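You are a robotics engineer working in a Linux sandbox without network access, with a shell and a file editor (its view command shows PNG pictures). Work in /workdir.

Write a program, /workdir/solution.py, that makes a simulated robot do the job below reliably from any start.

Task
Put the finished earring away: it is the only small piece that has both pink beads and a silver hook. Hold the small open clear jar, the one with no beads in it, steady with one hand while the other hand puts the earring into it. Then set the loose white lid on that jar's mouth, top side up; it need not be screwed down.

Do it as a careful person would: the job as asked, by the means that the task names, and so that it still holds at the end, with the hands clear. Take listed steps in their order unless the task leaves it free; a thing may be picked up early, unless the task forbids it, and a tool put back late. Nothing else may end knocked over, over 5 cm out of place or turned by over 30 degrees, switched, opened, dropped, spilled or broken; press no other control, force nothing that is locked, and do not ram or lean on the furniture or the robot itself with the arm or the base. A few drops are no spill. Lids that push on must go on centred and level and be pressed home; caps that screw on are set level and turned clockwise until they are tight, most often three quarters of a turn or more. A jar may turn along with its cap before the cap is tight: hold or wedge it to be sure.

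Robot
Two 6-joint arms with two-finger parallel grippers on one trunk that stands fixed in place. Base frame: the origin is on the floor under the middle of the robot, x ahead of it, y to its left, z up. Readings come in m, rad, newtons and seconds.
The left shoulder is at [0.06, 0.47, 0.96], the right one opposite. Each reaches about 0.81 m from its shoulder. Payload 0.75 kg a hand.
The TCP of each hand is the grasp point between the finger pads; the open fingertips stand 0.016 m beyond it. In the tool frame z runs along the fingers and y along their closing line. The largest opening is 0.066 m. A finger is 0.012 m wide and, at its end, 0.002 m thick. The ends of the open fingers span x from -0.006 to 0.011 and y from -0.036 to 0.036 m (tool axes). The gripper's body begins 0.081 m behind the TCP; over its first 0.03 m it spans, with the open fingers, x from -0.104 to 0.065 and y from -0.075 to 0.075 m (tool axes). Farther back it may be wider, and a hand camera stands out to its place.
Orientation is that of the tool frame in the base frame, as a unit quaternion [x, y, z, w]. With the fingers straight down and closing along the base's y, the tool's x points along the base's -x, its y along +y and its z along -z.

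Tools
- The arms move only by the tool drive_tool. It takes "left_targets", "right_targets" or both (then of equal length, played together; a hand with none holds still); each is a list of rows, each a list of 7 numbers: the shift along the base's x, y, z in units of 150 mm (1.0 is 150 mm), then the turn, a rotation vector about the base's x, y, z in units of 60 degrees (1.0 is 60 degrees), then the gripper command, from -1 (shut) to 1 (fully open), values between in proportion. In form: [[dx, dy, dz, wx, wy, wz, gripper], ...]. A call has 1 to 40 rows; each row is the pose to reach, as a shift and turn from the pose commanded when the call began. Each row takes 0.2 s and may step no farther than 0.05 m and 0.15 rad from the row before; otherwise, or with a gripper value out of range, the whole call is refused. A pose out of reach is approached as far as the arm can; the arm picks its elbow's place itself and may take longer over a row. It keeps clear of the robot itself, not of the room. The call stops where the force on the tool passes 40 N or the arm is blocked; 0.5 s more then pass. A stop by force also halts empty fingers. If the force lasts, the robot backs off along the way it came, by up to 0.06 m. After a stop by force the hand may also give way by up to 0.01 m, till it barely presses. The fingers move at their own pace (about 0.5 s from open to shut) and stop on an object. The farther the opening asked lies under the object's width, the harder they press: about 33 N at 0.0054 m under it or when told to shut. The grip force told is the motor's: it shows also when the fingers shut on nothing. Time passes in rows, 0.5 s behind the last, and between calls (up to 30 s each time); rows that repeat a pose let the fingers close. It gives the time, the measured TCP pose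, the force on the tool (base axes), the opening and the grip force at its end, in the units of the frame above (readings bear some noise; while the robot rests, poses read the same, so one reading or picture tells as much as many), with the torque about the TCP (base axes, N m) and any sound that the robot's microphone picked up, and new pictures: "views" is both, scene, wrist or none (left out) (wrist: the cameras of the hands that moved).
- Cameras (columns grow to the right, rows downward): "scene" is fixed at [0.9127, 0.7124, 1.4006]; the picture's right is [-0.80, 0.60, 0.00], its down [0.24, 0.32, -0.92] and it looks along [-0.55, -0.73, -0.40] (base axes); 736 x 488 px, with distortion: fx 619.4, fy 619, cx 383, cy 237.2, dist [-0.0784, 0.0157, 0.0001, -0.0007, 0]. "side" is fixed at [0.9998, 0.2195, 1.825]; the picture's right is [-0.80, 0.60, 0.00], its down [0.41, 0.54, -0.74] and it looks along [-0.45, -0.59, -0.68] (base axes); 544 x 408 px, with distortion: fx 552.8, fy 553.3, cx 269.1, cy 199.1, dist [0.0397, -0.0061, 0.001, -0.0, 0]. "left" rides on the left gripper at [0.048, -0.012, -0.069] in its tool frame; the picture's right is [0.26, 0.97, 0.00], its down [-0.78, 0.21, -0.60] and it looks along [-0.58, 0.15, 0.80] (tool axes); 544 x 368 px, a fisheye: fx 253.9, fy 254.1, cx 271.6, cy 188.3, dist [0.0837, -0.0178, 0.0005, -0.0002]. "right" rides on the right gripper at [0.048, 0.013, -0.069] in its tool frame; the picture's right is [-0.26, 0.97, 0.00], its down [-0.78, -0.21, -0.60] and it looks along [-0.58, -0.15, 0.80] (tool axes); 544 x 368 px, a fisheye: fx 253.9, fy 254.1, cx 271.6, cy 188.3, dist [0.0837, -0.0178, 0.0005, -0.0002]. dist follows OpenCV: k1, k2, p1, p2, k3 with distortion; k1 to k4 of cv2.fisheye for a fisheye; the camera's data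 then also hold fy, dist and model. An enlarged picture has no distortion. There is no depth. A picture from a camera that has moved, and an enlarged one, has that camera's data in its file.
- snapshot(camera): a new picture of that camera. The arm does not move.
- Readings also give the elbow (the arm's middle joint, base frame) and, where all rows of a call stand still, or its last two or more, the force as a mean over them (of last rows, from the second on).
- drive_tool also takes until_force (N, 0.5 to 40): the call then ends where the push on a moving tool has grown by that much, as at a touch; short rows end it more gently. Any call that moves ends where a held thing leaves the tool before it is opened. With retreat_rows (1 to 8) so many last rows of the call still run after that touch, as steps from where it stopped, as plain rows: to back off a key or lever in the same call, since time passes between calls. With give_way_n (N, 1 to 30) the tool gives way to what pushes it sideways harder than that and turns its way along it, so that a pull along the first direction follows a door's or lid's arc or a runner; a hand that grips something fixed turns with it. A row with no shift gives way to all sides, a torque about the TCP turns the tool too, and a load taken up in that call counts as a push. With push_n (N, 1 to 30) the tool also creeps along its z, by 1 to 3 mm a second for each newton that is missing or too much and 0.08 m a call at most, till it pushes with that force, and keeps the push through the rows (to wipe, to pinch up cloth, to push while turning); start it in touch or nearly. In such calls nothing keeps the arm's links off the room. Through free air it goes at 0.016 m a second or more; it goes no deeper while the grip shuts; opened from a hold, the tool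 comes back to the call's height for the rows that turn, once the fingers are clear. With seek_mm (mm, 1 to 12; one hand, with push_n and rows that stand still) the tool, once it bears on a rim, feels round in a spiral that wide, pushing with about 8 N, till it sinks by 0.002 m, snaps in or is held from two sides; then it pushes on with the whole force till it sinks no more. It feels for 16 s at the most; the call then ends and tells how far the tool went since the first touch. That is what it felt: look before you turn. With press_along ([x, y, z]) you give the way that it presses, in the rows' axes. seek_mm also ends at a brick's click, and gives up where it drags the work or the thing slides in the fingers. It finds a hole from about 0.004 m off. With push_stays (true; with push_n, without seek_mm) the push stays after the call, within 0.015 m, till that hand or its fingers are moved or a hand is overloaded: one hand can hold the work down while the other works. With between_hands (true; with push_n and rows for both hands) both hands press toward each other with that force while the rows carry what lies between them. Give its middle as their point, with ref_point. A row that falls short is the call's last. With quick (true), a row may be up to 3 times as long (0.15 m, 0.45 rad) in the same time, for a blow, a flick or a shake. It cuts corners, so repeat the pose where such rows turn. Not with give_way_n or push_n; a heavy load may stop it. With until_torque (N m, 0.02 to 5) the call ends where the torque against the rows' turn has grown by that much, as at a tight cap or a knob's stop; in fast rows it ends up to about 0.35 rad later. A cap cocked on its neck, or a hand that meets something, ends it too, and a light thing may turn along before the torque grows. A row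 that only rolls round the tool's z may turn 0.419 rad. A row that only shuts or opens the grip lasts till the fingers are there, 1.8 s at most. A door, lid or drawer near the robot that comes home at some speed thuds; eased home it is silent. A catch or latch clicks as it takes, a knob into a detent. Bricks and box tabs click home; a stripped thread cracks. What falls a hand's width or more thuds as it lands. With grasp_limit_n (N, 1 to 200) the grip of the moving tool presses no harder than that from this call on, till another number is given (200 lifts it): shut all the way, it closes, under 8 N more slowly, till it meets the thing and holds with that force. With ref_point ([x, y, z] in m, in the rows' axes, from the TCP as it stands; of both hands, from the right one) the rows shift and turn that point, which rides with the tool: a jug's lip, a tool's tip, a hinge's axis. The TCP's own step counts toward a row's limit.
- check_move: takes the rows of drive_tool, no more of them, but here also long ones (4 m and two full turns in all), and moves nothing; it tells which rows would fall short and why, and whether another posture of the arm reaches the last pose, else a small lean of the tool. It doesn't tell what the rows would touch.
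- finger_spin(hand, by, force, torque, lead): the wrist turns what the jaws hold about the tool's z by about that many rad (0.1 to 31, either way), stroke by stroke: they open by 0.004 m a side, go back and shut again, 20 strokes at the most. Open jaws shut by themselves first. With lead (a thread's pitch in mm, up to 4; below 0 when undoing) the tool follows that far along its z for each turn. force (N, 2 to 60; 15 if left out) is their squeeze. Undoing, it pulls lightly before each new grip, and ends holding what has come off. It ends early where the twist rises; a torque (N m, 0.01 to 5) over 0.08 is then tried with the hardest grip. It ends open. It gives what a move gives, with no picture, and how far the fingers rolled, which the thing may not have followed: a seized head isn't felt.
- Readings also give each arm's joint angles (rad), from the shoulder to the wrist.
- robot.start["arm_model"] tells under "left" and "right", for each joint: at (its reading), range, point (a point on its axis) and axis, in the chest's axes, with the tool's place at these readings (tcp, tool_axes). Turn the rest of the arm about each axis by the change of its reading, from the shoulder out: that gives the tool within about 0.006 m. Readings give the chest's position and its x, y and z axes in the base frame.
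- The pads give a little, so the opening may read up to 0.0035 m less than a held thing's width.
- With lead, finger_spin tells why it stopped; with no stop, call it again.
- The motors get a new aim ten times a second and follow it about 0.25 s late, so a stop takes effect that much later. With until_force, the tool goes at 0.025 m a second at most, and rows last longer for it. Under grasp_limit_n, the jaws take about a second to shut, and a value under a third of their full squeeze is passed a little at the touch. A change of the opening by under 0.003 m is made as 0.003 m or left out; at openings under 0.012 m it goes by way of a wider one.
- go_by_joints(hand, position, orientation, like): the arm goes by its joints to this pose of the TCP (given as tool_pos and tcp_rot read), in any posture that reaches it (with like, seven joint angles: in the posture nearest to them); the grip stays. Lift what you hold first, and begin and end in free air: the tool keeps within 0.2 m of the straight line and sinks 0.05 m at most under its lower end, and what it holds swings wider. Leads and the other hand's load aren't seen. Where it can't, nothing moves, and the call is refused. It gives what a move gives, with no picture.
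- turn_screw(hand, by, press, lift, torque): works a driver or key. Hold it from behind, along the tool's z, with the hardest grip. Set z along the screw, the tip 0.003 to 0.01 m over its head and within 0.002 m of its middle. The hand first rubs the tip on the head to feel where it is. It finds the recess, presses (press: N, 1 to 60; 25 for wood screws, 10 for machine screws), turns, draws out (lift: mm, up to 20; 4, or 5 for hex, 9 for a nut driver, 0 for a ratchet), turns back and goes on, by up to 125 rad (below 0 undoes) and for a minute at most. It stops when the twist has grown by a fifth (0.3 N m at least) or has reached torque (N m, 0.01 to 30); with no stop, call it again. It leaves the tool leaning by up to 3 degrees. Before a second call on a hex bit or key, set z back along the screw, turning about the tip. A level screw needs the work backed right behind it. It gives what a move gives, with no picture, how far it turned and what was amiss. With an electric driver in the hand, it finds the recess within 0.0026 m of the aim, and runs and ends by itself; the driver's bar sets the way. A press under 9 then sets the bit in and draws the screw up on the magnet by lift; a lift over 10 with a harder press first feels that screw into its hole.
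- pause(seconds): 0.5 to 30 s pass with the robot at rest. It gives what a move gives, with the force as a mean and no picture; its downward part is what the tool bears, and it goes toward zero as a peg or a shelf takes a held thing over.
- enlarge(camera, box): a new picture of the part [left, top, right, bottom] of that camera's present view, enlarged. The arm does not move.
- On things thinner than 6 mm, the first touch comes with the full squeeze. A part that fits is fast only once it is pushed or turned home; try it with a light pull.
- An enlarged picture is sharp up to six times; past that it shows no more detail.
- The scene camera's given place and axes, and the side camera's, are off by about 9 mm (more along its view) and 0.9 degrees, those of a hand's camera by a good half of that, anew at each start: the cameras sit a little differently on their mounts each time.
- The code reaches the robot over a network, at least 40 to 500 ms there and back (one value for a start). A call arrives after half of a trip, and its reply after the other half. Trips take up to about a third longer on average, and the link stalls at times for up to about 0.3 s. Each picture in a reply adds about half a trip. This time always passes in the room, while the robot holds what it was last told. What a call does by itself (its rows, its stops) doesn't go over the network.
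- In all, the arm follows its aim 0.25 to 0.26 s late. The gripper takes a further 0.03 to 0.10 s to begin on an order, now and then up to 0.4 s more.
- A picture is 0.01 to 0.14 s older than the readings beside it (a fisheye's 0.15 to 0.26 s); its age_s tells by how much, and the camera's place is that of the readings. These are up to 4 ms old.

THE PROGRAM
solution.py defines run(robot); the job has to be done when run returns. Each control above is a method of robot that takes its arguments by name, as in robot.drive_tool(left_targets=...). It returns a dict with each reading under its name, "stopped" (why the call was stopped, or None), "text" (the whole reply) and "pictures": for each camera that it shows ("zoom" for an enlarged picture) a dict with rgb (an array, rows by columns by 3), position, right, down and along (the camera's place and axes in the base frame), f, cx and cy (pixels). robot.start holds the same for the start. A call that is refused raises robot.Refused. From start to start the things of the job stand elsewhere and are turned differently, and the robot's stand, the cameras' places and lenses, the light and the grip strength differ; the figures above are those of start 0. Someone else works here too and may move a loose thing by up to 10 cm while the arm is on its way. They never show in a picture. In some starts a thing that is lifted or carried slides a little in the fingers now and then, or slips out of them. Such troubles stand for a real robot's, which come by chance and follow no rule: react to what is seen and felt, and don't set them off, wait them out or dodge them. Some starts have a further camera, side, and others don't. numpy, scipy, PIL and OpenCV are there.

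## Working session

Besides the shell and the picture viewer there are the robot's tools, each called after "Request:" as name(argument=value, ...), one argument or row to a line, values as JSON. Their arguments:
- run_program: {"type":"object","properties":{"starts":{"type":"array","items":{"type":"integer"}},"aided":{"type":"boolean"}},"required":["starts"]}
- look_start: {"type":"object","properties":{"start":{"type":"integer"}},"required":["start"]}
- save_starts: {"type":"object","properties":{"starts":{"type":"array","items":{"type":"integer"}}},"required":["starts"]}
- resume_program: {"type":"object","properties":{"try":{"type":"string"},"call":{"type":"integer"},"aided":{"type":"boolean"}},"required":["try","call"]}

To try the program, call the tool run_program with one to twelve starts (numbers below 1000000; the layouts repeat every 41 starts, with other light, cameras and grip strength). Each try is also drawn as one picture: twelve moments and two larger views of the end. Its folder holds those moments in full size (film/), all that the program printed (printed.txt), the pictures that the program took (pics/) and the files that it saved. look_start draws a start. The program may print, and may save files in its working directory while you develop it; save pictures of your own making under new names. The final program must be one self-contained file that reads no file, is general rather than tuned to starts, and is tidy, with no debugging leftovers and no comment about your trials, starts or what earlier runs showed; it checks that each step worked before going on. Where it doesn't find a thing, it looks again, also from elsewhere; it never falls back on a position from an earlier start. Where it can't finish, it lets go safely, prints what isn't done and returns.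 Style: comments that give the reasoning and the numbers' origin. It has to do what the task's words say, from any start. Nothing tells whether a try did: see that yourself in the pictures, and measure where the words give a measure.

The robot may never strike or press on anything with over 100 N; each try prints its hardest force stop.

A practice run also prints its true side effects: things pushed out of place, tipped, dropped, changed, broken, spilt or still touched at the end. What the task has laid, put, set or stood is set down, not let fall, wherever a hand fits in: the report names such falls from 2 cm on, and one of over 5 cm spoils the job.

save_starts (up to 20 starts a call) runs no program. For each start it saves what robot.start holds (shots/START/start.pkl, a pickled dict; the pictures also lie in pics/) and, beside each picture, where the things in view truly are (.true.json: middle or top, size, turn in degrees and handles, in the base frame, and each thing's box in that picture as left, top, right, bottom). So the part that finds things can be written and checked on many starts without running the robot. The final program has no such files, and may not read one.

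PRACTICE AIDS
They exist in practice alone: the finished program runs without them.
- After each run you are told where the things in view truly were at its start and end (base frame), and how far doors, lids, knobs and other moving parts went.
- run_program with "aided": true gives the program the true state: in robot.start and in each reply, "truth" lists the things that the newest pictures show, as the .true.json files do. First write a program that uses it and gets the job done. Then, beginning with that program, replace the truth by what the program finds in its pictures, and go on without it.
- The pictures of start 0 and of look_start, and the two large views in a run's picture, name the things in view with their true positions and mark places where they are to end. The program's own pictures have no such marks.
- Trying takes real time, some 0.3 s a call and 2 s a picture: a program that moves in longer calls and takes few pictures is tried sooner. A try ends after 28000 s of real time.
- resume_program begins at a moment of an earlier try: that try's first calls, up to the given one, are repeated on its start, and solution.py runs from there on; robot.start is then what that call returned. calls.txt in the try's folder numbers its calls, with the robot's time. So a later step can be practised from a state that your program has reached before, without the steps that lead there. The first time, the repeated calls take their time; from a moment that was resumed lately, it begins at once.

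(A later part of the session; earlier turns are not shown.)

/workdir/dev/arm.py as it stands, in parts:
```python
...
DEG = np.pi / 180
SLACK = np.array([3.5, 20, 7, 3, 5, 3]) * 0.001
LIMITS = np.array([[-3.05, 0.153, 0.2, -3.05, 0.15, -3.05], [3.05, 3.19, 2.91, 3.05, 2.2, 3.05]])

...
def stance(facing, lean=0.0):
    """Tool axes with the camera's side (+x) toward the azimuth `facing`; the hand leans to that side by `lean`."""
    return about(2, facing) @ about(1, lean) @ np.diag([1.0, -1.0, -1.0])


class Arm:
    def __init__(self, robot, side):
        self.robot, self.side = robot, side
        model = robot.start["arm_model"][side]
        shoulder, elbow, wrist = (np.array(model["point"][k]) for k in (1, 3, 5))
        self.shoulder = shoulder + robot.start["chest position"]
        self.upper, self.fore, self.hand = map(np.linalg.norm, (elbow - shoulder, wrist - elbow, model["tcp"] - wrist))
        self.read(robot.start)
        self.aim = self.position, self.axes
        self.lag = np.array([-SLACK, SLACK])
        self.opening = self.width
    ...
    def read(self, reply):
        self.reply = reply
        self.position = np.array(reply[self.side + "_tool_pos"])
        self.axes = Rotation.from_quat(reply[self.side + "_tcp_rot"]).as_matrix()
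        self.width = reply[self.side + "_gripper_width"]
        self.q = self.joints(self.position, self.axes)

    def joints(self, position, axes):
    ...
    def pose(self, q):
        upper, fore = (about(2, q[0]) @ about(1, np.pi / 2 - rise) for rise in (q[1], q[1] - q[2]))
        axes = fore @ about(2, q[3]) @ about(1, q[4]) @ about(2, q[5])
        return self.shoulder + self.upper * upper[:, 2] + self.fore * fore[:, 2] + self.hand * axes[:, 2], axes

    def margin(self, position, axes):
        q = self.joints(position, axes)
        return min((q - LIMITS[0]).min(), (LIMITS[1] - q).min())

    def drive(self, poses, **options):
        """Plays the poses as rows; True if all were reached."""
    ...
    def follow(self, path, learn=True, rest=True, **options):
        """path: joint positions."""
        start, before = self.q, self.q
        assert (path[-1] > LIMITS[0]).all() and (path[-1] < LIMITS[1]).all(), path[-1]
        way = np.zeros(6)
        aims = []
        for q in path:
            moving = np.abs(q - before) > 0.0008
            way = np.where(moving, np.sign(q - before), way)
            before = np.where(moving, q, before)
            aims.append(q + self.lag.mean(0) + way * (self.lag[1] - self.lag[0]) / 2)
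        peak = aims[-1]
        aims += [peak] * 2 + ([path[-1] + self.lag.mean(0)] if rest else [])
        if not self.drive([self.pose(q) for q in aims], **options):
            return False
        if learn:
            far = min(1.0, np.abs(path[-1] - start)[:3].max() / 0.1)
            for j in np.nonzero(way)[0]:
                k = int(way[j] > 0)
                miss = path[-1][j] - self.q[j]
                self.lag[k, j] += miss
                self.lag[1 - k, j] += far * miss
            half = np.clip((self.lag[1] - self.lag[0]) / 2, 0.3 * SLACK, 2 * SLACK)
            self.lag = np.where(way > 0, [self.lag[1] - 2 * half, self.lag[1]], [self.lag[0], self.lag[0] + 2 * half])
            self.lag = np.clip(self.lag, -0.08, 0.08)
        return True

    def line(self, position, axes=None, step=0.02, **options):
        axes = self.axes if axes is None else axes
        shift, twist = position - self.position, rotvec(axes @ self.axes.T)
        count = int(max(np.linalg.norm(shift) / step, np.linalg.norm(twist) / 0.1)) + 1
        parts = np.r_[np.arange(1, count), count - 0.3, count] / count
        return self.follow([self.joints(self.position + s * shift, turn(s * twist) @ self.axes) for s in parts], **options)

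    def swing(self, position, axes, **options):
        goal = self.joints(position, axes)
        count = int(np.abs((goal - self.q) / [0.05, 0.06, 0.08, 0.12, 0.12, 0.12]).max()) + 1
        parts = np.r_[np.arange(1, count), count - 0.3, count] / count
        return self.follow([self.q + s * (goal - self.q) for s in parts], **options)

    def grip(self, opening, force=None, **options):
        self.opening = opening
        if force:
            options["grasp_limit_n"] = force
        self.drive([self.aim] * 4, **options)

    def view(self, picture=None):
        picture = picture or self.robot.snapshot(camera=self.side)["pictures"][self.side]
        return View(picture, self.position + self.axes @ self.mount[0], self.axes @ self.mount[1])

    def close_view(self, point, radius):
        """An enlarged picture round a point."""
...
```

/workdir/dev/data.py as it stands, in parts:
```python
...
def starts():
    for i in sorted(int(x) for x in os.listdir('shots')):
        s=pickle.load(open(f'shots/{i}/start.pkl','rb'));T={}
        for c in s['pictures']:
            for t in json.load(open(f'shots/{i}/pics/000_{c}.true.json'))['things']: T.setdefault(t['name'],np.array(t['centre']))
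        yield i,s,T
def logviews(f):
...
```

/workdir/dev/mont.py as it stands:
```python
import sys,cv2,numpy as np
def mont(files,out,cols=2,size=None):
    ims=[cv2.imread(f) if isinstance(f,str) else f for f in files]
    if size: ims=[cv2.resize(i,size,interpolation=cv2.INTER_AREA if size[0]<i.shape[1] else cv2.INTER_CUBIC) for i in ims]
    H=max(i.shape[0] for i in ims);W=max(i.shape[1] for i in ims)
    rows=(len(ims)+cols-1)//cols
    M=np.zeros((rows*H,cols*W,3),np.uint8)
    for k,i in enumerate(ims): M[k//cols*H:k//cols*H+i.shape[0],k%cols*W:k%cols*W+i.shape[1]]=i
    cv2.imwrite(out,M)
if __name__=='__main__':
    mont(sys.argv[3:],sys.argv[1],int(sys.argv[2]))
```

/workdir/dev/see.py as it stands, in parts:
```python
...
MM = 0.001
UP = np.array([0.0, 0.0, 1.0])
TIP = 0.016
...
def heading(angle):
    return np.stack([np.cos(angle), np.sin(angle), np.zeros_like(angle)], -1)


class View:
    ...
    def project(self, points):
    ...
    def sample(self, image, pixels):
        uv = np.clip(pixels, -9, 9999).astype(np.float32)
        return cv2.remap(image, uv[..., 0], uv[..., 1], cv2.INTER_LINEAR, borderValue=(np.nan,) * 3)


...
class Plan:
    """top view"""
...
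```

```bash
cd /workdir && cat runs/007_start7/printed.txt runs/007_start16/printed.txt; head -12 runs/009_start3/printed.txt
```

```text
[[  8.   16.   24.   32.   24.   16.    8.    0.   -8.  -16.  -24.  -32.  -24.  -16.   -8.    0.    8. ]
 [ -3.   -3.6  -4.2  -6.7  -0.8   2.6   1.5   1.2   2.1   2.1  -1.9   2.9  -5.6  -4.2  -5.3  -4.   -2.8]
 [-23.7 -27.  -21.6 -24.5 -17.2  -9.8  -1.3   6.3  12.4  18.4  15.1  19.5  10.6   3.2  -4.2 -11.5 -20. ]
 [ 17.3  14.9   9.    9.4  18.9  25.6  25.2  26.4  27.4  24.5  29.4  24.9  16.9  10.2  14.5   9.   13.3]
 [ -0.4  -0.7  -1.   -1.    6.7   1.9   3.5   6.9   5.9   6.7   8.7   2.6   4.    1.4   3.2   0.4  -1.8]
 [-10.4 -15.9  -6.9  -7.2  -0.    1.6   0.4  -2.9  -3.2   2.   -3.    0.4  -9.  -12.8 -14.8  -8.9 -14.3]
 [ -2.2  -4.2  -0.1  -6.   -2.   -1.1   2.5   2.2  -3.    0.1  -3.3  -0.6  -5.1  -4.   -9.2  -0.1  -1.4]]
[[  8.   16.   24.   32.   24.   16.    8.    0.   -8.  -16.  -24.  -32.  -24.  -16.   -8.    0.    8. ]
 [ -8.7  -4.   -6.2  -3.8   2.9   2.3   3.9   2.3   2.6   1.8   0.4   0.9  -6.1  -3.8  -5.8  -5.   -5.4]
 [-14.8 -20.9 -19.3 -17.8 -12.   -2.2   4.7  13.7  20.9  21.9  21.4  22.1  13.2   5.3  -2.1 -11.5 -15.5]
 [ 24.6  22.8  20.2  15.4  27.3  30.7  34.6  32.3  25.8  27.3  26.6  24.5  16.5  23.2  24.7  20.1  16.3]
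 [  2.4  -4.    3.4  -2.1   4.1   8.3   6.7   6.6   7.4   6.8   8.4   7.4   4.2   0.9   2.9   0.4   2.7]
 [-15.1 -21.4 -16.  -15.7 -13.6  -8.2  -9.2  -7.6  -8.6  -7.2  -3.7  -2.9 -11.2 -19.4 -21.5 -19.9 -14.7]
 [ -5.2  -3.3 -10.2  -1.    0.5  -0.5   3.3  -0.7   0.9   1.8  -4.9  -0.6  -9.6  -3.3  -9.6  -1.2  -6. ]]
swing [-2.7 -2.2 -5.6] [ -5.9 -12.4   1.1  16.    8.7  -8.3] [ 846.6  721.3 1087.5 -204.5 1605.9 -515.4] [ 846.  653.    0. 1285. -204. 1604. -515.]
0 [ 1.6  2.  -1.1] [  0.6  -7.4 -10.3  -0.8  -0.9  -2.9] [  5.6  16.6   4.7 -15.6  -8.2  10. ] [ 3.2 23.2  2.5  2.7  4.6  4.3]
15 [ 0.8 -0.1  2.6] [-1.1  4.7 -1.8 -1.   2.5 -2.5] [  6.3  13.6   5.9 -14.9  -9.7  11.5] [ 3.6 21.5  3.1  3.   3.7  5.2]
0 [ 0.5 -1.1 -0.5] [-2.9 -1.9 -0.9  0.8  3.   0.7] [  7.8  14.6   6.3 -15.4 -11.3  11.2] [ 5.  20.6  3.5  2.6  5.1  4.8]
3 [-1.7 -0.4 -1.1] [ 1.9  1.7  7.5  1.1 -3.1  0.8] [  6.7  13.6   2.2 -15.9  -9.6  10.7] [ 4.1 19.8  7.   3.1  6.5  5.2]
0 [ 0.1 -1.7  0.5] [-2.6  3.3  4.6 -0.3  0.3 -3. ] [  8.1  11.9  -0.3 -15.8  -9.8  12.3] [ 2.9 21.4  9.1  3.   6.4  3.8]
2 [ 0.   0.2 -1.8] [ 0.2 -1.6  3.2  0.  -6.4  0.9] [  8.1  12.8  -2.  -15.8  -9.8  12.3] [ 2.9 20.7 10.5  3.   6.4  3.8]
2 [-1.3 -0.2 -1.8] [ 1.6 -0.7  5.9  0.9 -3.9  0.7] [  7.3  13.1  -5.2 -16.3  -7.7  11.9] [ 2.2 21.   7.8  2.6  8.2  3.5]
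1 [0.2 0.6 0.2] [-0.1  1.4  0.3  1.3 -3.1 -0.7] [  7.3  13.1  -5.3 -16.3  -6.   11.9] [ 2.2 21.   7.9  2.6  9.6  3.5]
1 [0.7 0.9 0.4] [ 0.1 -1.1 -4.2  0.  -0.3  2.1] [  7.3  13.7  -3.1 -16.3  -6.   10.9] [ 2.2 21.5  9.9  2.6  9.6  2.5]
1 [-0.2  0.3 -1. ] [ 1.2 -2.4 -0.3 -1.  -0.9  2.7] [  6.6  15.   -2.9 -16.3  -5.5  10.9] [ 1.6 22.6 10.1  2.6 10.   2.5]
20 [0.2 1.2 0.9] [-0.4  1.7 -2.2  4.  -2.1  4. ] [  6.9  13.8  -1.4 -19.1  -4.    8.1] [ 1.5 23.2  9.4  3.8  9.4  3.8]
```

```bash
cd /workdir && cat >> dev/see.py <<'E'


# ---- earring
BEAD = 3.0 * MM
PIVOT = 7.9 * MM
HOOK = np.array([[0, 0], [3.8, 0], [9.0, 2.7], [10.2, 7.0], [12.5, 9.9], [15.5, 10.3], [18.5, 8.0], [20.2, 3.5], [21.7, 0.0], [29.4, -6.6]]) * MM


def pinkness(view):
    """How much red and blue both exceed green, against the bench's own white."""
    white = np.median(view.rgb[view.grey > np.percentile(view.grey, 60)], 0)
    rgb = cv2.GaussianBlur(view.rgb / white, (0, 0), 0.8) + 0.1
    return np.log(np.minimum(rgb[..., 0], rgb[..., 2]) / rgb[..., 1]).astype(np.float32)


def pink_spots(view, around, half):
    """(centre, axis angle, area, strength) of the bead-sized pink spots on the level of `around`."""
    plan = Plan(view, around, half, MM if half > 0.1 else 0.25 * MM)
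    pink = np.nan_to_num(view.sample(pinkness(view), view.project(plan.points)))
    labels, _ = ndimage.label(pink > 0.06)
    spots = []
    for number, box in enumerate(ndimage.find_objects(labels), 1):
        values = np.where(labels[box] == number, pink[box], 0)
        inside = values > 0.45 * values.max()
        area = inside.sum() * plan.step ** 2
        if 15 * MM ** 2 < area < 250 * MM ** 2 and values.max() > 0.09:
            points = plan.points[box][inside]
            long_axis = np.linalg.eigh(np.cov(points[:, :2].T))[1][:, 1]
            spots.append((points.mean(0), np.arctan2(long_axis[1], long_axis[0]), area, values.max()))
    return spots


def hook_points(hinge, side, count=50):
    """The wire in the beads' frame (x from the beads toward the hinge)."""
    length = np.r_[0, np.cumsum(np.linalg.norm(np.diff(HOOK, axis=0), axis=1))]
    along = np.linspace(2 * MM, length[-1], count)
    wire = (np.interp(along, length, HOOK[:, 0]) + 1j * np.interp(along, length, HOOK[:, 1])) * np.exp(1j * hinge) + PIVOT
    return wire if side > 0 else wire.conj()


def fit_hook(view, centre, angle):
    plan = Plan(view, centre - 2 * MM * UP, 0.045, 0.2 * MM)
    grey = np.log(np.nan_to_num(plan.grey) + 5).astype(np.float32)
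    smooth = cv2.GaussianBlur(grey, (0, 0), 1.0)
    disc = cv2.getStructuringElement(cv2.MORPH_ELLIPSE, (11, 11))
    ridge = np.maximum(cv2.morphologyEx(smooth, cv2.MORPH_BLACKHAT, disc), cv2.morphologyEx(smooth, cv2.MORPH_TOPHAT, disc))
    ridge = np.clip(ridge / 0.12, 0, 1)
    ridge = cv2.GaussianBlur(cv2.dilate(ridge, np.ones((5, 5))), (0, 0), 2.0)
    best = (-1,)
    hinges = np.radians(np.arange(-130, 131, 2.0))[:, None]
    shifts = np.array([u + 1j * v for u in (-1.5, -0.7, 0, 0.7, 1.5) for v in (-1.5, -0.7, 0, 0.7, 1.5)]) * MM
    for end in (angle, angle + np.pi):
        for side in (1, -1):
            for scale in (0.94, 1.0, 1.06):
                wire = (scale * hook_points(hinges, side)[None] + shifts[:, None, None]) * np.exp(1j * end) / plan.step
                rows, columns = (np.clip(np.rint(v).astype(int) + plan.n, 0, 2 * plan.n) for v in (wire.imag, wire.real))
                score = ridge[rows, columns].mean(2)
                i, k = np.unravel_index(score.argmax(), score.shape)
                best = max(best, (score[i, k], end, side, hinges[k, 0], scale, i))
    return best[:5] + (shifts[best[5]], plan, ridge)
E
cat > dev/t8.py <<'E'
from data import *
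from mont import mont
import time
ims=[]
for st in (5,7,16):
    for tag,h,v,T in logviews(f'runs/007_start{st}/log.pkl'):
        e=T['bead drop']
        if tag in('survey','mid'):
            sp=pink_spots(v,np.array([0.45,0,0.763]),0.4)
            print(st,tag,h,[(np.round((c-e)[:2]*1000).tolist(),round(a*1e6),round(float(s),2)) for c,_,a,s in sp])
        if tag in('ear','ear_z','mid') and st!=5:
            sp=pink_spots(v,e,0.04)
            for c,ang,a,s in sp:
                t=time.time();r=fit_hook(v,c,ang);print('   ',tag,(c-e)*1000,round(a*1e6),s,np.round(r[:5],2),r[5]*1000,round(time.time()-t,2))
                plan=r[6];im=np.nan_to_num(plan.rgb)[...,::-1].astype(np.uint8).copy()
                w=(r[4]*hook_points(r[3],r[2])+r[5])*np.exp(1j*r[1])/plan.step
                for z in w: cv2.circle(im,(int(round(z.real+plan.n)),int(round(z.imag+plan.n))),0,(0,0,255),-1)
                ims.append(im[50:-50,50:-50])
mont(ims,'v/a.png',3,(500,500))
E
python dev/t8.py
```

```text
5 survey right [([6.0, -13.0], 43, 0.13)]
5 mid right [([3.0, -15.0], 45, 0.17), ([264.0, 240.0], 62, 0.12), ([325.0, 265.0], 172, 0.15), ([289.0, 375.0], 95, 0.1)]
5 survey left [([-9.0, 2.0], 45, 0.12)]
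7 survey right [([12.0, 5.0], 45, 0.13), ([379.0, 224.0], 134, 0.12)]
7 mid right [([3.0, 11.0], 38, 0.16)]
    mid [ 3.4073 11.5059 -0.    ] 37 0.16156429 [ 0.86 -2.59 -1.   -1.19  0.94] (0.7-1.5j) 0.1
    ear [ 2.6755  6.2195 -0.    ] 35 0.1922116 [ 0.9  -2.55 -1.   -1.12  0.94] -1.5j 0.09
    ear_z [ 2.8314  6.6384 -0.    ] 37 0.2330376 [ 0.96 -2.55 -1.   -1.12  0.94] -1.5j 0.09
7 survey left [([350.0, 222.0], 186, 0.1), ([487.0, 406.0], 218, 0.1), ([469.0, 418.0], 238, 0.09)]
16 survey right [([3.0, 4.0], 34, 0.11)]
16 mid right [([2.0, 4.0], 37, 0.17), ([271.0, 295.0], 211, 0.14)]
    mid [ 1.377   4.3071 -0.    ] 35 0.18555081 [ 0.54  0.36 -1.   -1.05  0.94] -1.5j 0.08
    ear [ 0.6519  2.6033 -0.    ] 33 0.17798516 [ 0.58  0.29 -1.   -0.87  0.94] (-1.5+0.7j) 0.09
    ear_z [ 0.9319  3.1291 -0.    ] 31 0.2735489 [ 0.89  0.28 -1.   -1.08  0.94] -0.7j 0.08
16 survey left [([6.0, -5.0], 56, 0.11), ([190.0, 248.0], 46, 0.11), ([256.0, 277.0], 215, 0.12), ([259.0, 290.0], 60, 0.11), ([243.0, 295.0], 49, 0.11)]
```

View /workdir/v/a.png

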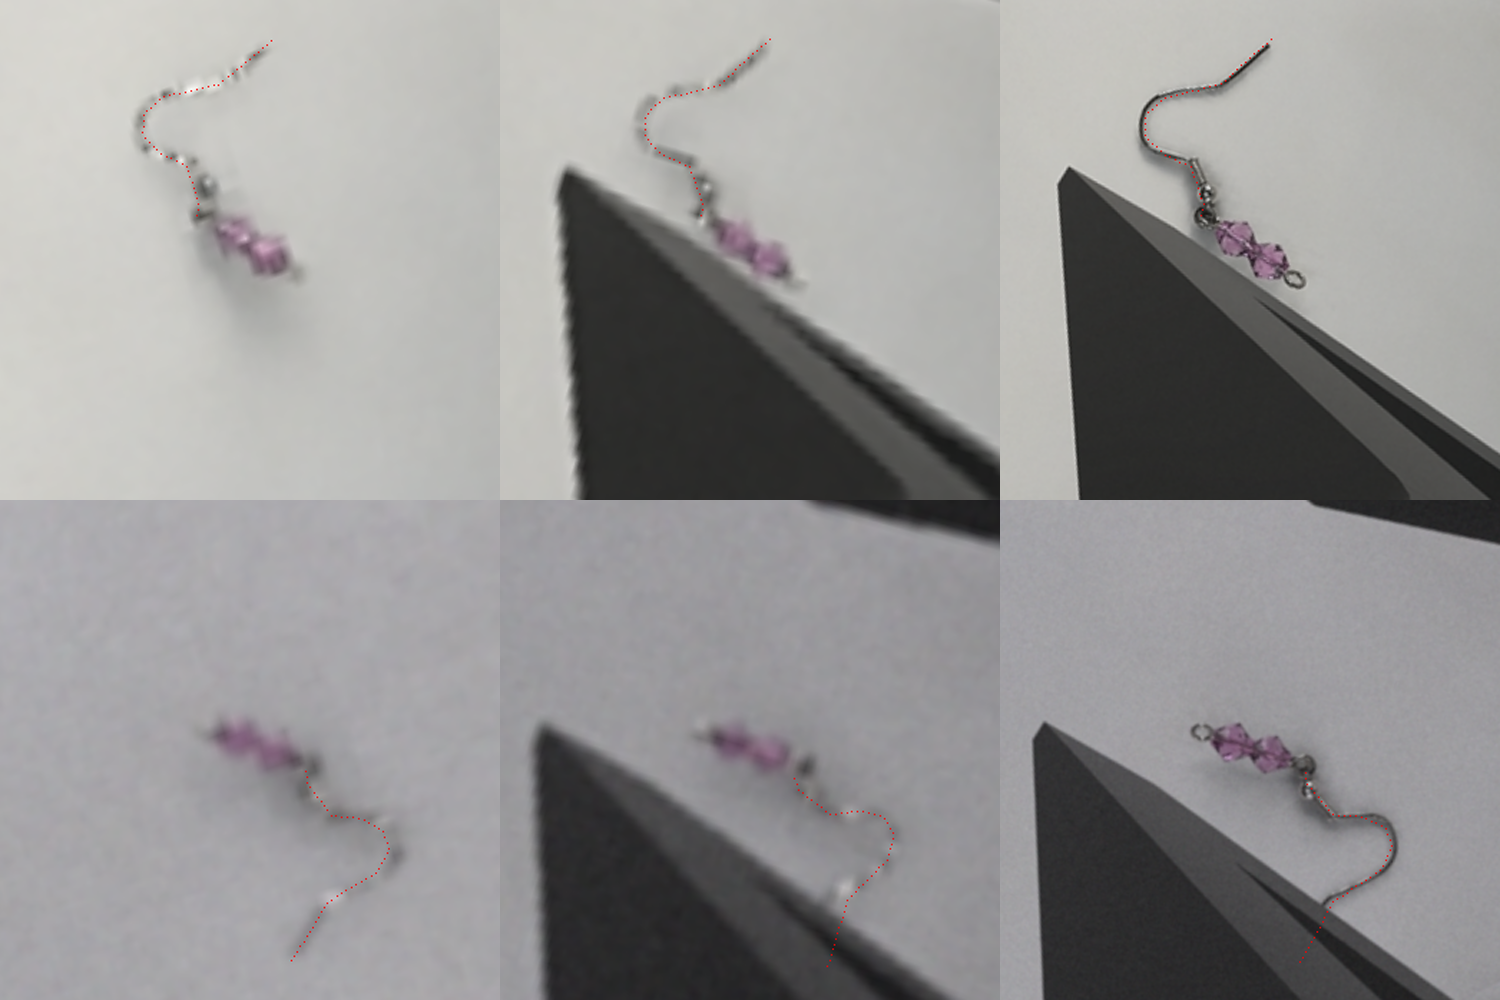

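```bash
cd /workdir && python - <<'E'
s=open('dev/see.py').read()
s=s.replace("[29.4, -6.6]]) * MM","[29.4, -6.6]]) * 0.96 * MM")
open('dev/see.py','w').write(s)
s=open('dev/arm.py').read()
s=s.replace("miss = path[-1][j] - self.q[j]\n","miss = (0.6 + 0.4 * far) * (path[-1][j] - self.q[j])\n")
s=s.replace("0.3 * SLACK, 2 * SLACK","0.7 * SLACK, 1.4 * SLACK")
s+='''
    def at(self, point):
        return self.position + self.axes @ point

    def place(self, point, target, axes, within=1.0 * MM, tries=4, step=0.015):
        """Brings a point of the tool to the target."""
        for _ in range(tries):
            if not self.line(target - axes @ point, axes, step):
                return False
            if np.linalg.norm(self.at(point) - target) < within:
                break
        return True

    def relax(self, lift=0.0):
        self.drive([self.pose(self.joints(self.position + lift * UP, self.axes) + self.lag.mean(0))] * 2)
'''
open('dev/arm.py','w').write(s)
E
cat > solution.py <<'E'
import sys; sys.path.insert(0,'/workdir/dev')
from arm import *
np.set_printoptions(precision=1,suppress=True,linewidth=200)
def look(A,e):
    v=A.close_view(e,0.045)
    sp=pink_spots(v,e,0.035)
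    c,ang,a,s=min(sp,key=lambda x:np.linalg.norm(x[0]-e))
    r=fit_hook(v,c,ang);print('ear',c*1000,[round(float(x),2) for x in r[:5]])
    return c,r[1],r[2],r[3]
def run(robot):
    T={t['name']:np.array(t['centre']) for t in robot.start['truth']}
    L=Arm(robot,'left');A=Arm(robot,'right')
    L.swing(np.array([0.33,0.35,1.05]),stance(np.pi))
    e=T['bead drop'].copy();e[2]=0.763
    A.opening=0.03
    R=stance(np.pi+0.6,0)
    A.swing(e+[0,0,0.10]-0.02*R[:,0],R)
    e,end,side,hinge=look(A,e)
    tip=np.array([-1.1*MM,0,TIP])
    R=stance(end,-30*DEG)
    print(A.joints(e+0.08*UP,R),A.joints(e,R))
    A.opening=0.02
    A.swing(e+0.07*UP-R@tip,R)
    for h in (0.03,0.010):
        e,end,side,hinge=look(A,e)
        R=stance(end,-30*DEG)
        A.place(tip,e+h*UP-1.0*MM*heading(np.array(end)),R)
        print('at',(A.at(tip)-e)*1000)
    e,end,side,hinge=look(A,e)
    goal=e-1.0*MM*heading(np.array(end));goal[2]=A.at(tip)[2]
    for k in range(8):
        goal=goal-4*MM*UP
        A.line(goal-R@tip,R,step=0.004,learn=False,rest=False)
        print('down',(A.at(tip)-goal)*1000,A.at(tip)[2]*1000,A.reply['right_force'])
        if A.at(tip)[2]-goal[2]>4*MM: break
    A.relax(2*MM);print('relax',A.at(tip)*1000,A.reply['right_force'])
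    look(A,e)
    A.grip(0,10);print('width',A.width,A.reply['right_grasp_force'])
    A.close_view(A.at(tip),0.04)
    A.line(A.position+0.08*UP,R,step=0.01);print('width',A.width)
    A.close_view(A.at(tip),0.04)
    P=np.array([0.42,-0.05,0.92])
    RL=stance(-90*DEG,0)
    L.swing(P+[0,0.13,0.0],stance(100*DEG,60*DEG))
    for lean in (0,30,50):
        R=stance(-130*DEG,lean*DEG)
        A.swing(P,R);print('width',A.width)
        A.close_view(A.at(tip),0.04)
        L.close_view(A.at(tip),0.05)
E
```

```text
(no output)
```

Request:
run_program(
  starts=[3],
  aided=true,
)

```text
start 3: the program crashed; ended at 34 s after 15 calls; force stops 0; side effects: none; picture: runs/010_start3/film.png
truly, at the start (base frame, m): spare bead jar middle [0.442, -0.079, 0.789], turned 125.0 degrees; bead earring middle [0.407, -0.15, 0.761], turned 1.0 degrees; jar lid middle [0.38, 0.12, 0.766], turned -90.0 degrees; bead drop middle [0.41, -0.166, 0.763], turned to -60.6 degrees (shut -125.0, open 125.0); ear hook middle [0.542, 0.155, 0.761], turned -35.0 degrees; ear hook middle [0.555, 0.076, 0.761], turned -29.0 degrees; sorting dish middle [0.55, -0.25, 0.772], turned -90.0 degrees; bead link middle [0.572, 0.063, 0.763], turned 66.0 degrees; ear hook middle [0.57, 0.045, 0.761], turned -92.0 degrees; round-nose pliers handle middle [0.482, -0.105, 0.766], turned to -0.0 degrees (shut 0.0, open 15.0); ear hook middle [0.571, 0.02, 0.761], turned 9.0 degrees; ear hook middle [0.57, 0.019, 0.761], turned -166.0 degrees; round-nose pliers middle [0.507, -0.101, 0.766], turned -90.0 degrees; ear hook middle [0.587, 0.141, 0.761], turned -1.0 degrees; steel bangle middle [0.6, -0.335, 0.762], turned -90.0 degrees; bead link middle [0.631, 0.096, 0.763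], turned 101.0 degrees
truly, at the end (base frame, m): spare bead jar middle [0.442, -0.079, 0.789], turned 125.0 degrees; bead earring middle [0.407, -0.15, 0.761], turned 1.0 degrees; jar lid middle [0.38, 0.12, 0.766], turned -90.0 degrees; bead drop middle [0.41, -0.166, 0.763], turned to -60.6 degrees (shut -125.0, open 125.0); round-nose pliers handle middle [0.482, -0.105, 0.766], turned to -0.0 degrees (shut 0.0, open 15.0); round-nose pliers middle [0.507, -0.101, 0.766], turned -90.0 degrees; sorting dish middle [0.55, -0.25, 0.772], turned -90.0 degrees; ear hook middle [0.571, 0.02, 0.761], turned 9.0 degrees; ear hook middle [0.57, 0.019, 0.761], turned -166.0 degrees; ear hook middle [0.57, 0.045, 0.761], turned -92.0 degrees; bead link middle [0.572, 0.063, 0.763], turned 66.0 degrees; ear hook middle [0.555, 0.076, 0.761], turned -29.0 degrees; heart charm middle [0.7, -0.172, 0.77], turned 20.0 degrees; heart charm middle [0.703, -0.122, 0.77], turned 25.0 degrees; flat-nose pliers middle [0.689, -0.064, 0.765], turned -90.0 degrees; heart charm middle [0.71, -0.091, 0.77], turned -172.0 degrees
truly, parts that move: bead drop turns from -125 (shut) to 125 (open) degrees: -60.6 at the start, -60.6 to -60.6 on the way, -60.6 at the end; round-nose pliers handle turns from 0 (shut) to 15 (open) degrees: -0 at the start, -0 to -0 on the way, -0 at the end; kitchen scale tare button slides from 0 (shut) to 2 (open) mm: -0 at the start, -0 to -0 on the way, -0 at the end
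ear [ 410.6 -163.3  763. ] [0.98, 0.91, -1.0, -1.12, 0.94]
[0.7 1.  1.8 0.4 0.3 2.6] [0.7 0.8 1.8 1.1 0.1 1.9]
ear [ 406.1 -160.3  763. ] [0.95, 0.89, -1.0, -1.12, 1.0]
at [-0.5 -6.8 27.8]
ear [ 407.3 -162.2  763. ] [0.95, 0.9, -1.0, -1.12, 1.0]
at [-0.3 -5.4  7.9]
ear [ 408.2 -162.7  763. ] [0.97, 0.88, -1.0, -1.15, 0.94]
Traceback (most recent call last):
  File "solution.py", line 33, in run
    A.line(goal-R@tip,R,step=0.004,learn=False,rest=False)
    ~~~~~~^^^^^^^^^^^^^^^^^^^^^^^^^^^^^^^^^^^^^^^^^^^^^^^^
  File "/workdir/dev/arm.py", line 112, in line
    return self.follow([self.joints(self.position + s * shift, turn(s * twist) @ self.axes) for s in parts], **options)
           ~~~~~~~~~~~^^^^^^^^^^^^^^^^^^^^^^^^^^^^^^^^^^^^^^^^^^^^^^^^^^^^^^^^^^^^^^^^^^^^^^^^^^^^^^^^^^^^^^^^^^^^^^^^^
  File "/workdir/dev/arm.py", line 83, in follow
    assert (path[-1] > LIMITS[0]).all() and (path[-1] < LIMITS[1]).all(), path[-1]
           ^^^^^^^^^^^^^^^^^^^^^^^^^^^^^^^^^^^^^^^^^^^^^^^^^^^^^^^^^^^^^
AssertionError: [0.7 0.9 1.9 0.9 0.1 2.1]
```

```bash
cd /workdir && python - <<'E'
s=open('dev/arm.py').read()
s=s.replace("[[-3.05, 0.153, 0.2, -3.05, 0.15, -3.05]","[[-3.05, 0.153, 0.25, -3.05, 0.2, -3.05]")
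s=s.replace('''

class Arm:''','''

def hand_points(width):
    """Points on the hand's outline, in the tool frame."""
    points = []
    for depth in np.linspace(0, 0.088, 9):
        points += [(x, side * (width / 2 + 2.2 * MM + 0.415 * min(depth, 0.06)), depth) for side in (1, -1)
                   for x in (-1.1 * MM - 0.42 * min(depth, 0.06), 8.5 * MM + 0.207 * depth)]
    points += [(x, y, depth) for x in (-0.025, 0.04) for y in np.linspace(-0.075, 0.075, 7) for depth in (0.088, 0.115)]
    points += [(x, y, depth) for y in (-0.022, 0, 0.022) for x, depth in (
        (0.048, 0.08), (0.065, 0.09), (0.065, 0.12), (-0.055, 0.095), (-0.075, 0.104), (-0.093, 0.113), (-0.104, 0.133))]
    points += [(0.04 * np.cos(a), 0.04 * np.sin(a), depth) for a in np.arange(6) * np.pi / 3 for depth in (0.15, 0.19, 0.23)]
    return np.array(points) * [1, 1, -1] + [0, 0, TIP]


def clearance(points, posts):
    """Least distance from upright cylinders (middle of the top, radius) and from the robot's platform."""
    gaps = [np.hypot(np.maximum(0, points[:, 0] - 0.16), np.maximum(0, points[:, 2] - 0.87)).min()]
    for top, radius in posts:
        aside = np.linalg.norm(points[:, :2] - top[:2], axis=1) - radius
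        gaps.append(np.hypot(np.maximum(0, aside), np.maximum(0, points[:, 2] - top[2])).min())
    return min(gaps)


class Arm:''')
open('dev/arm.py','w').write(s)
E
cat > dev/t9.py <<'E'
from data import *
from arm import *
class Rb: pass
H=hand_points(0.02)
for i,s,T in starts():
    if i>40 or 'bead drop' not in T: continue
    r=Rb();r.start=s;A=Arm(r,'right');e=T['bead drop'];jar=T['spare bead jar']
    posts=[(jar+[0,0,0.029],0.023)]
    out=''
    for end in np.arange(0,360,15)*DEG:
        best=-1
        for lean in range(0,36,5):
            for R in (stance(end,-lean*DEG),stance(end+np.pi,lean*DEG)):
                p=e-R@[0,0,TIP]
                if min(A.margin(p,R),A.margin(p+0.06*UP,R))>0.08 and clearance(p+H@R.T,posts)>0.012: best=lean
        out+='x' if best<0 else str(best//5)
    d=T['bead earring']-e if 'bead earring' in T else np.zeros(3)
    k=int(round((np.arctan2(d[1],d[0])-0.85)%(2*np.pi)/(15*DEG)))%24
    print(i,out,out[k],round(np.linalg.norm((e-A.shoulder)[:2]),3),round(np.linalg.norm((e-jar)[:2]),3))
E
python dev/t9.py
```

```text
1 555577777776544455574447 4 0.505 0.127
2 765677777743322223467777 7 0.542 0.167
3 774457777777753444434777 4 0.464 0.093
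4 1242xxx475xxxxxxxxxxxxxx x 0.596 0.067
5 775457777777655556777777 7 0.491 0.245
6 777557777777654444567777 4 0.509 0.143
7 555444777777756444655455 6 0.451 0.118
8 776677777532111111224777 1 0.568 0.18
9 555444777777777757777555 7 0.429 0.185
10 555677777765433345644455 4 0.52 0.117
11 777557777777765555454767 7 0.491 0.133
12 777555777777752244422777 7 0.506 0.083
13 775467777777655554444557 5 0.489 0.106
14 773377777777777766677777 7 0.41 0.148
15 775557777777654445577777 7 0.503 0.164
16 774447777777777555444455 7 0.43 0.11
17 764477777777665567777777 7 0.482 0.279
18 774347777777777477777777 7 0.408 0.159
19 777555777777xxxxx231xxxx 3 0.502 0.062
20 776667777743211112235577 7 0.559 0.109
21 777557777777654444567777 7 0.509 0.199
22 775457777773244433777777 3 0.476 0.089
23 777557753344423333346777 6 0.534 0.089
24 777656777776433323345777 7 0.537 0.146
25 776677777743222122246777 2 0.555 0.175
26 775447777712444216777777 1 0.48 0.082
27 xxxx7777776xxxxxxx12xxxx 6 0.525 0.052
29 774447777777777777777777 7 0.456 0.193
30 xxxxx7777777665xxxxxx241 x 0.485 0.062
31 77756xxxxx0220xxxxxx5777 0 0.549 0.062
32 773337777777777777777777 7 0.362 0.297
33 773337777777777777777777 3 0.366 0.212
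34 244211777xxxxxxxxxxxxx11 x 0.594 0.08
35 776557777776544334567777 4 0.519 0.173
36 775457777777765566777777 6 0.481 0.231
37 774447777777776477777777 7 0.46 0.152
38 775447777777775554446577 7 0.448 0.113
39 777337777777544444357777 7 0.407 0.093
40 777667777732111111123677 6 0.569 0.166
```

```bash
cd /workdir && python - <<'E'
s=open('dev/arm.py').read()
s=s.replace("0.415 * min(depth, 0.06))","0.415 * depth)")
open('dev/arm.py','w').write(s)
s=open('solution.py').read()
s=s.replace("-30*DEG","-LEAN*DEG").replace("def look","LEAN=25\ndef look")
s=s.replace("R=stance(np.pi+0.6,0)","R=stance(np.pi+0.7,0)")
open('solution.py','w').write(s)
E
```

```text
(no output)
```

Request:
run_program(
  starts=[38],
  aided=true,
)

```text
start 38: the program crashed; ended at 54 s after 31 calls; force stops 0; side effects: earring drop is still touched; picture: runs/011_start38/film.png
truly, at the start (base frame, m): spare bead jar middle [0.352, -0.016, 0.789], turned -150.0 degrees; bead earring middle [0.335, -0.132, 0.761], turned 91.0 degrees; jar lid middle [0.43, 0.07, 0.766], turned -90.0 degrees; bead drop middle [0.351, -0.129, 0.763], turned to -60.6 degrees (shut -125.0, open 125.0); round-nose pliers handle middle [0.532, -0.155, 0.766], turned to -0.0 degrees (shut 0.0, open 15.0); round-nose pliers middle [0.557, -0.151, 0.766], turned -90.0 degrees; ear hook middle [0.605, 0.026, 0.761], turned -29.0 degrees; ear hook middle [0.633, 0.087, 0.761], turned -151.0 degrees; bead link middle [0.622, 0.013, 0.763], turned 66.0 degrees; ear hook middle [0.621, 0.0, 0.761], turned -5.0 degrees; sorting dish middle [0.58, 0.28, 0.772], turned -90.0 degrees; ear hook middle [0.62, -0.005, 0.761], turned -92.0 degrees; sorting dish middle [0.6, -0.3, 0.772],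 turned -90.0 degrees; ear hook middle [0.621, -0.03, 0.761], turned 9.0 degrees; ear hook middle [0.62, -0.031, 0.761], turned -166.0 degrees; bead link middle [0.678, 0.059, 0.763], turned 145.0 degrees
truly, at the end (base frame, m): spare bead jar middle [0.352, -0.016, 0.789], turned -150.0 degrees; bead earring middle [0.427, -0.055, 0.891], turned 144.0 degrees; jar lid middle [0.43, 0.07, 0.766], turned -90.0 degrees; bead drop middle [0.426, -0.05, 0.909], turned to -18.5 degrees (shut -125.0, open 125.0); round-nose pliers handle middle [0.532, -0.155, 0.766], turned to -0.0 degrees (shut 0.0, open 15.0); round-nose pliers middle [0.557, -0.151, 0.766], turned -90.0 degrees; ear hook middle [0.605, 0.026, 0.761], turned -29.0 degrees; ear hook middle [0.621, -0.03, 0.761], turned 9.0 degrees; ear hook middle [0.62, -0.005, 0.761], turned -92.0 degrees; ear hook middle [0.621, 0.0, 0.761], turned -5.0 degrees; ear hook middle [0.62, -0.031, 0.761], turned -166.0 degrees; ear hook middle [0.633, 0.087, 0.761], turned -151.0 degrees; bead link middle [0.622, 0.013, 0.763], turned 66.0 degrees; sorting dish middle [0.58, 0.28, 0.772], turned -90.0 degrees; bead link middle [0.678, 0.059, 0.763], turned 145.0 degrees; bead link middle [0.681, 0.046, 0.763], turned 101.0 degrees
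truly, parts that move: bead drop turns from -125 (shut) to 125 (open) degrees: -60.6 at the start, -62.4 to -13.5 on the way, -18.5 at the end; round-nose pliers handle turns from 0 (shut) to 15 (open) degrees: -0 at the start, -0 to -0 on the way, -0 at the end; kitchen scale tare button slides from 0 (shut) to 2 (open) mm: -0 at the start, -0 to -0 on the way, -0 at the end; hook eye turns from 0 (shut) to 70 (open) degrees: -0 at the start, -0 to -0 on the way, -0 at the end
ear [ 353.9 -124.2  763. ] [0.92, 2.65, -1.0, -1.01, 0.94]
[0.7 0.8 1.3 0.4 1.2 1. ] [0.7 0.6 1.3 0.5 1.1 0.9]
ear [ 352.8 -127.5  763. ] [0.93, 2.56, -1.0, -1.15, 0.94]
at [ 0.2 -0.6 30.3]
ear [ 350.6 -127.3  763. ] [0.95, 2.55, -1.0, -1.15, 0.94]
at [ 1.3 -0.5 10. ]
ear [ 349.7 -126.8  763. ] [0.94, 2.57, -1.0, -1.12, 0.94]
down [-1.6 -1.  -2.4] 766.652256785651 [-3.3, -3.6, 4.2]
down [-0.8 -0.3 -1. ] 764.0529962692913 [-10.3, -9.1, 4.8]
down [-1.  -0.3 -2.1] 758.9522567856511 [3.2, 2.5, 3.9]
down [-1.8 -0.6 -1. ] 756.0599908662019 [-3.2, -3.7, 8.8]
down [-1.4 -0.2  3. ] 756.0607323623695 [-16.5, -14.9, 14.1]
down [-1.1 -0.1  6.8] 755.865394974822 [-3.8, -6.6, 21.1]
relax [ 349.  -127.5  756.3] [1.6, 2.2, -3.2]
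ear [ 349.  -126.3  763. ] [0.92, 2.59, -1.0, -1.08, 0.94]
width 0.0051 11.0
width 0.0051
width 0.0051
width 0.0051
Traceback (most recent call last):
  File "solution.py", line 48, in run
    A.swing(P,R);print('width',A.width)
    ~~~~~~~^^^^^
  File "/workdir/dev/arm.py", line 140, in swing
    return self.follow([self.q + s * (goal - self.q) for s in parts], **options)
           ~~~~~~~~~~~^^^^^^^^^^^^^^^^^^^^^^^^^^^^^^^^^^^^^^^^^^^^^^^^^^^^^^^^^^
  File "/workdir/dev/arm.py", line 105, in follow
    assert (path[-1] > LIMITS[0]).all() and (path[-1] < LIMITS[1]).all(), path[-1]
           ^^^^^^^^^^^^^^^^^^^^^^^^^^^^^^^^^^^^^^^^^^^^^^^^^^^^^^^^^^^^^
AssertionError: [ 0.9  1.   1.7  0.1  0.1 -0.2]
```

```bash
cd /workdir && python dev/mont.py v/a.png 4 $(ls runs/011_start38/pics/*zoom.png | tail -8) && python -c "
import cv2;i=cv2.imread('v/a.png');cv2.imwrite('v/a.png',cv2.resize(i,None,fx=0.75,fy=0.75,interpolation=cv2.INTER_AREA))"
```

```text
(no output)
```

View /workdir/v/a.png

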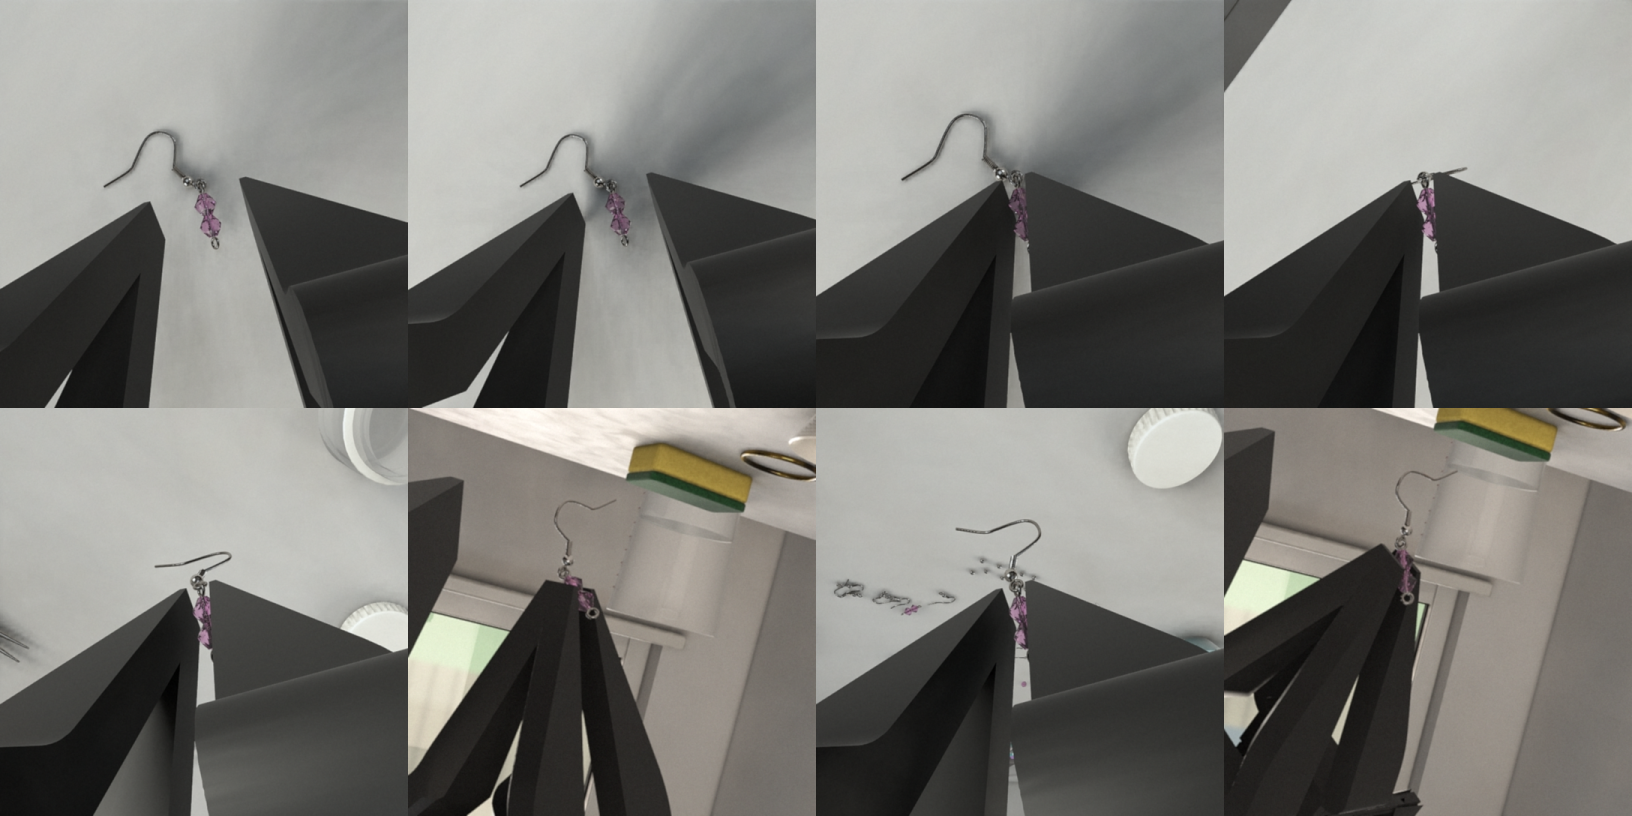

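```bash
cd /workdir && python - <<'E'
import json,glob,collections
c=collections.Counter();far={}
for f in glob.glob('shots/*/pics/*.true.json'):
    st=int(f.split('/')[1])
    for t in json.load(open(f))['things']:
        if t['name']=='jar lid': c[('lid',t['tilt'],tuple(t['foot_top_z']))]+=1
        if 'foot_top_z' in t and st%41:
            k=t['name'];far.setdefault(k,[]).append([*t['centre'][:2],t['foot_top_z'][1]-0.76])
print(c)
import numpy as np
for k,v in far.items():
    v=np.array(v);print(f'{k:28s} x {v[:,0].min():.2f}..{v[:,0].max():.2f} y {v[:,1].min():.2f}..{v[:,1].max():.2f} top {v[:,2].max():.3f}')
E
cat dev/t6.py; python dev/mont.py v/a.png 2 shots/30/pics/000_scene.png shots/34/pics/000_side.png
```

```text
Counter({('lid', 0, (0.76, 0.772)): 176})
spare bead jar               x 0.31..0.51 y -0.13..0.11 top 0.058
bead earring                 x 0.27..0.51 y -0.21..-0.00 top 0.004
jar lid                      x 0.38..0.53 y 0.07..0.22 top 0.012
ear hook                     x 0.54..0.69 y -0.03..0.26 top 0.005
sorting dish                 x 0.53..0.70 y -0.30..0.42 top 0.023
bead link                    x 0.57..0.69 y 0.01..0.16 top 0.011
round-nose pliers            x 0.51..0.66 y -0.15..-0.00 top 0.012
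steel bangle                 x 0.60..0.65 y -0.39..-0.28 top 0.005
head pin                     x 0.52..0.62 y 0.16..0.31 top 0.002
brass bangle                 x 0.57..0.62 y -0.47..-0.37 top 0.005
heart charm                  x 0.70..0.75 y -0.17..-0.12 top 0.010
gift box lid                 x 0.72..0.72 y -0.36..-0.36 top 0.027
phone                        x 0.72..0.72 y -0.15..-0.15 top 0.009
faceted bead                 x 0.66..0.66 y 0.17..0.17 top 0.006
flat-nose pliers             x 0.69..0.69 y -0.06..-0.01 top 0.011
from data import *
from mont import mont
import time
ims=[]
for f in sorted(glob.glob('runs/007*/log.pkl')):
    print(f)
    for tag,h,v,T in logviews(f):
        for th,n in ((JAR,'spare bead jar'),(LID,'jar lid')):
            P=T[n]*[1,1,0]+[0,0,BENCH+th.height];u=v.project(P)
            if not(0<u[0]<v.grey.shape[1] and 0<u[1]<v.grey.shape[0]) or not open_part(v)[int(u[1]),int(u[0])]: continue
            t=time.time();C=round_candidates(v,th,P,0.05,3)
            F=[fit_round(v,th,c) +(s,) for c,s in C]
            if not F: print(tag,'none');continue
            F.sort(key=lambda f:-f[2]);c,a,q,(e,ag),s=F[0]
            print(f'{tag:7s}{h:6s}{th.name} d={np.linalg.norm(P-v.position):.2f} err',((c-P)*1000).round(1),'tilt',np.degrees(a[:2]).round(1),'q',[round(float(f[2]),2) for f in F],'s %.2f'%s,'%.1fs'%(time.time()-t))
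```

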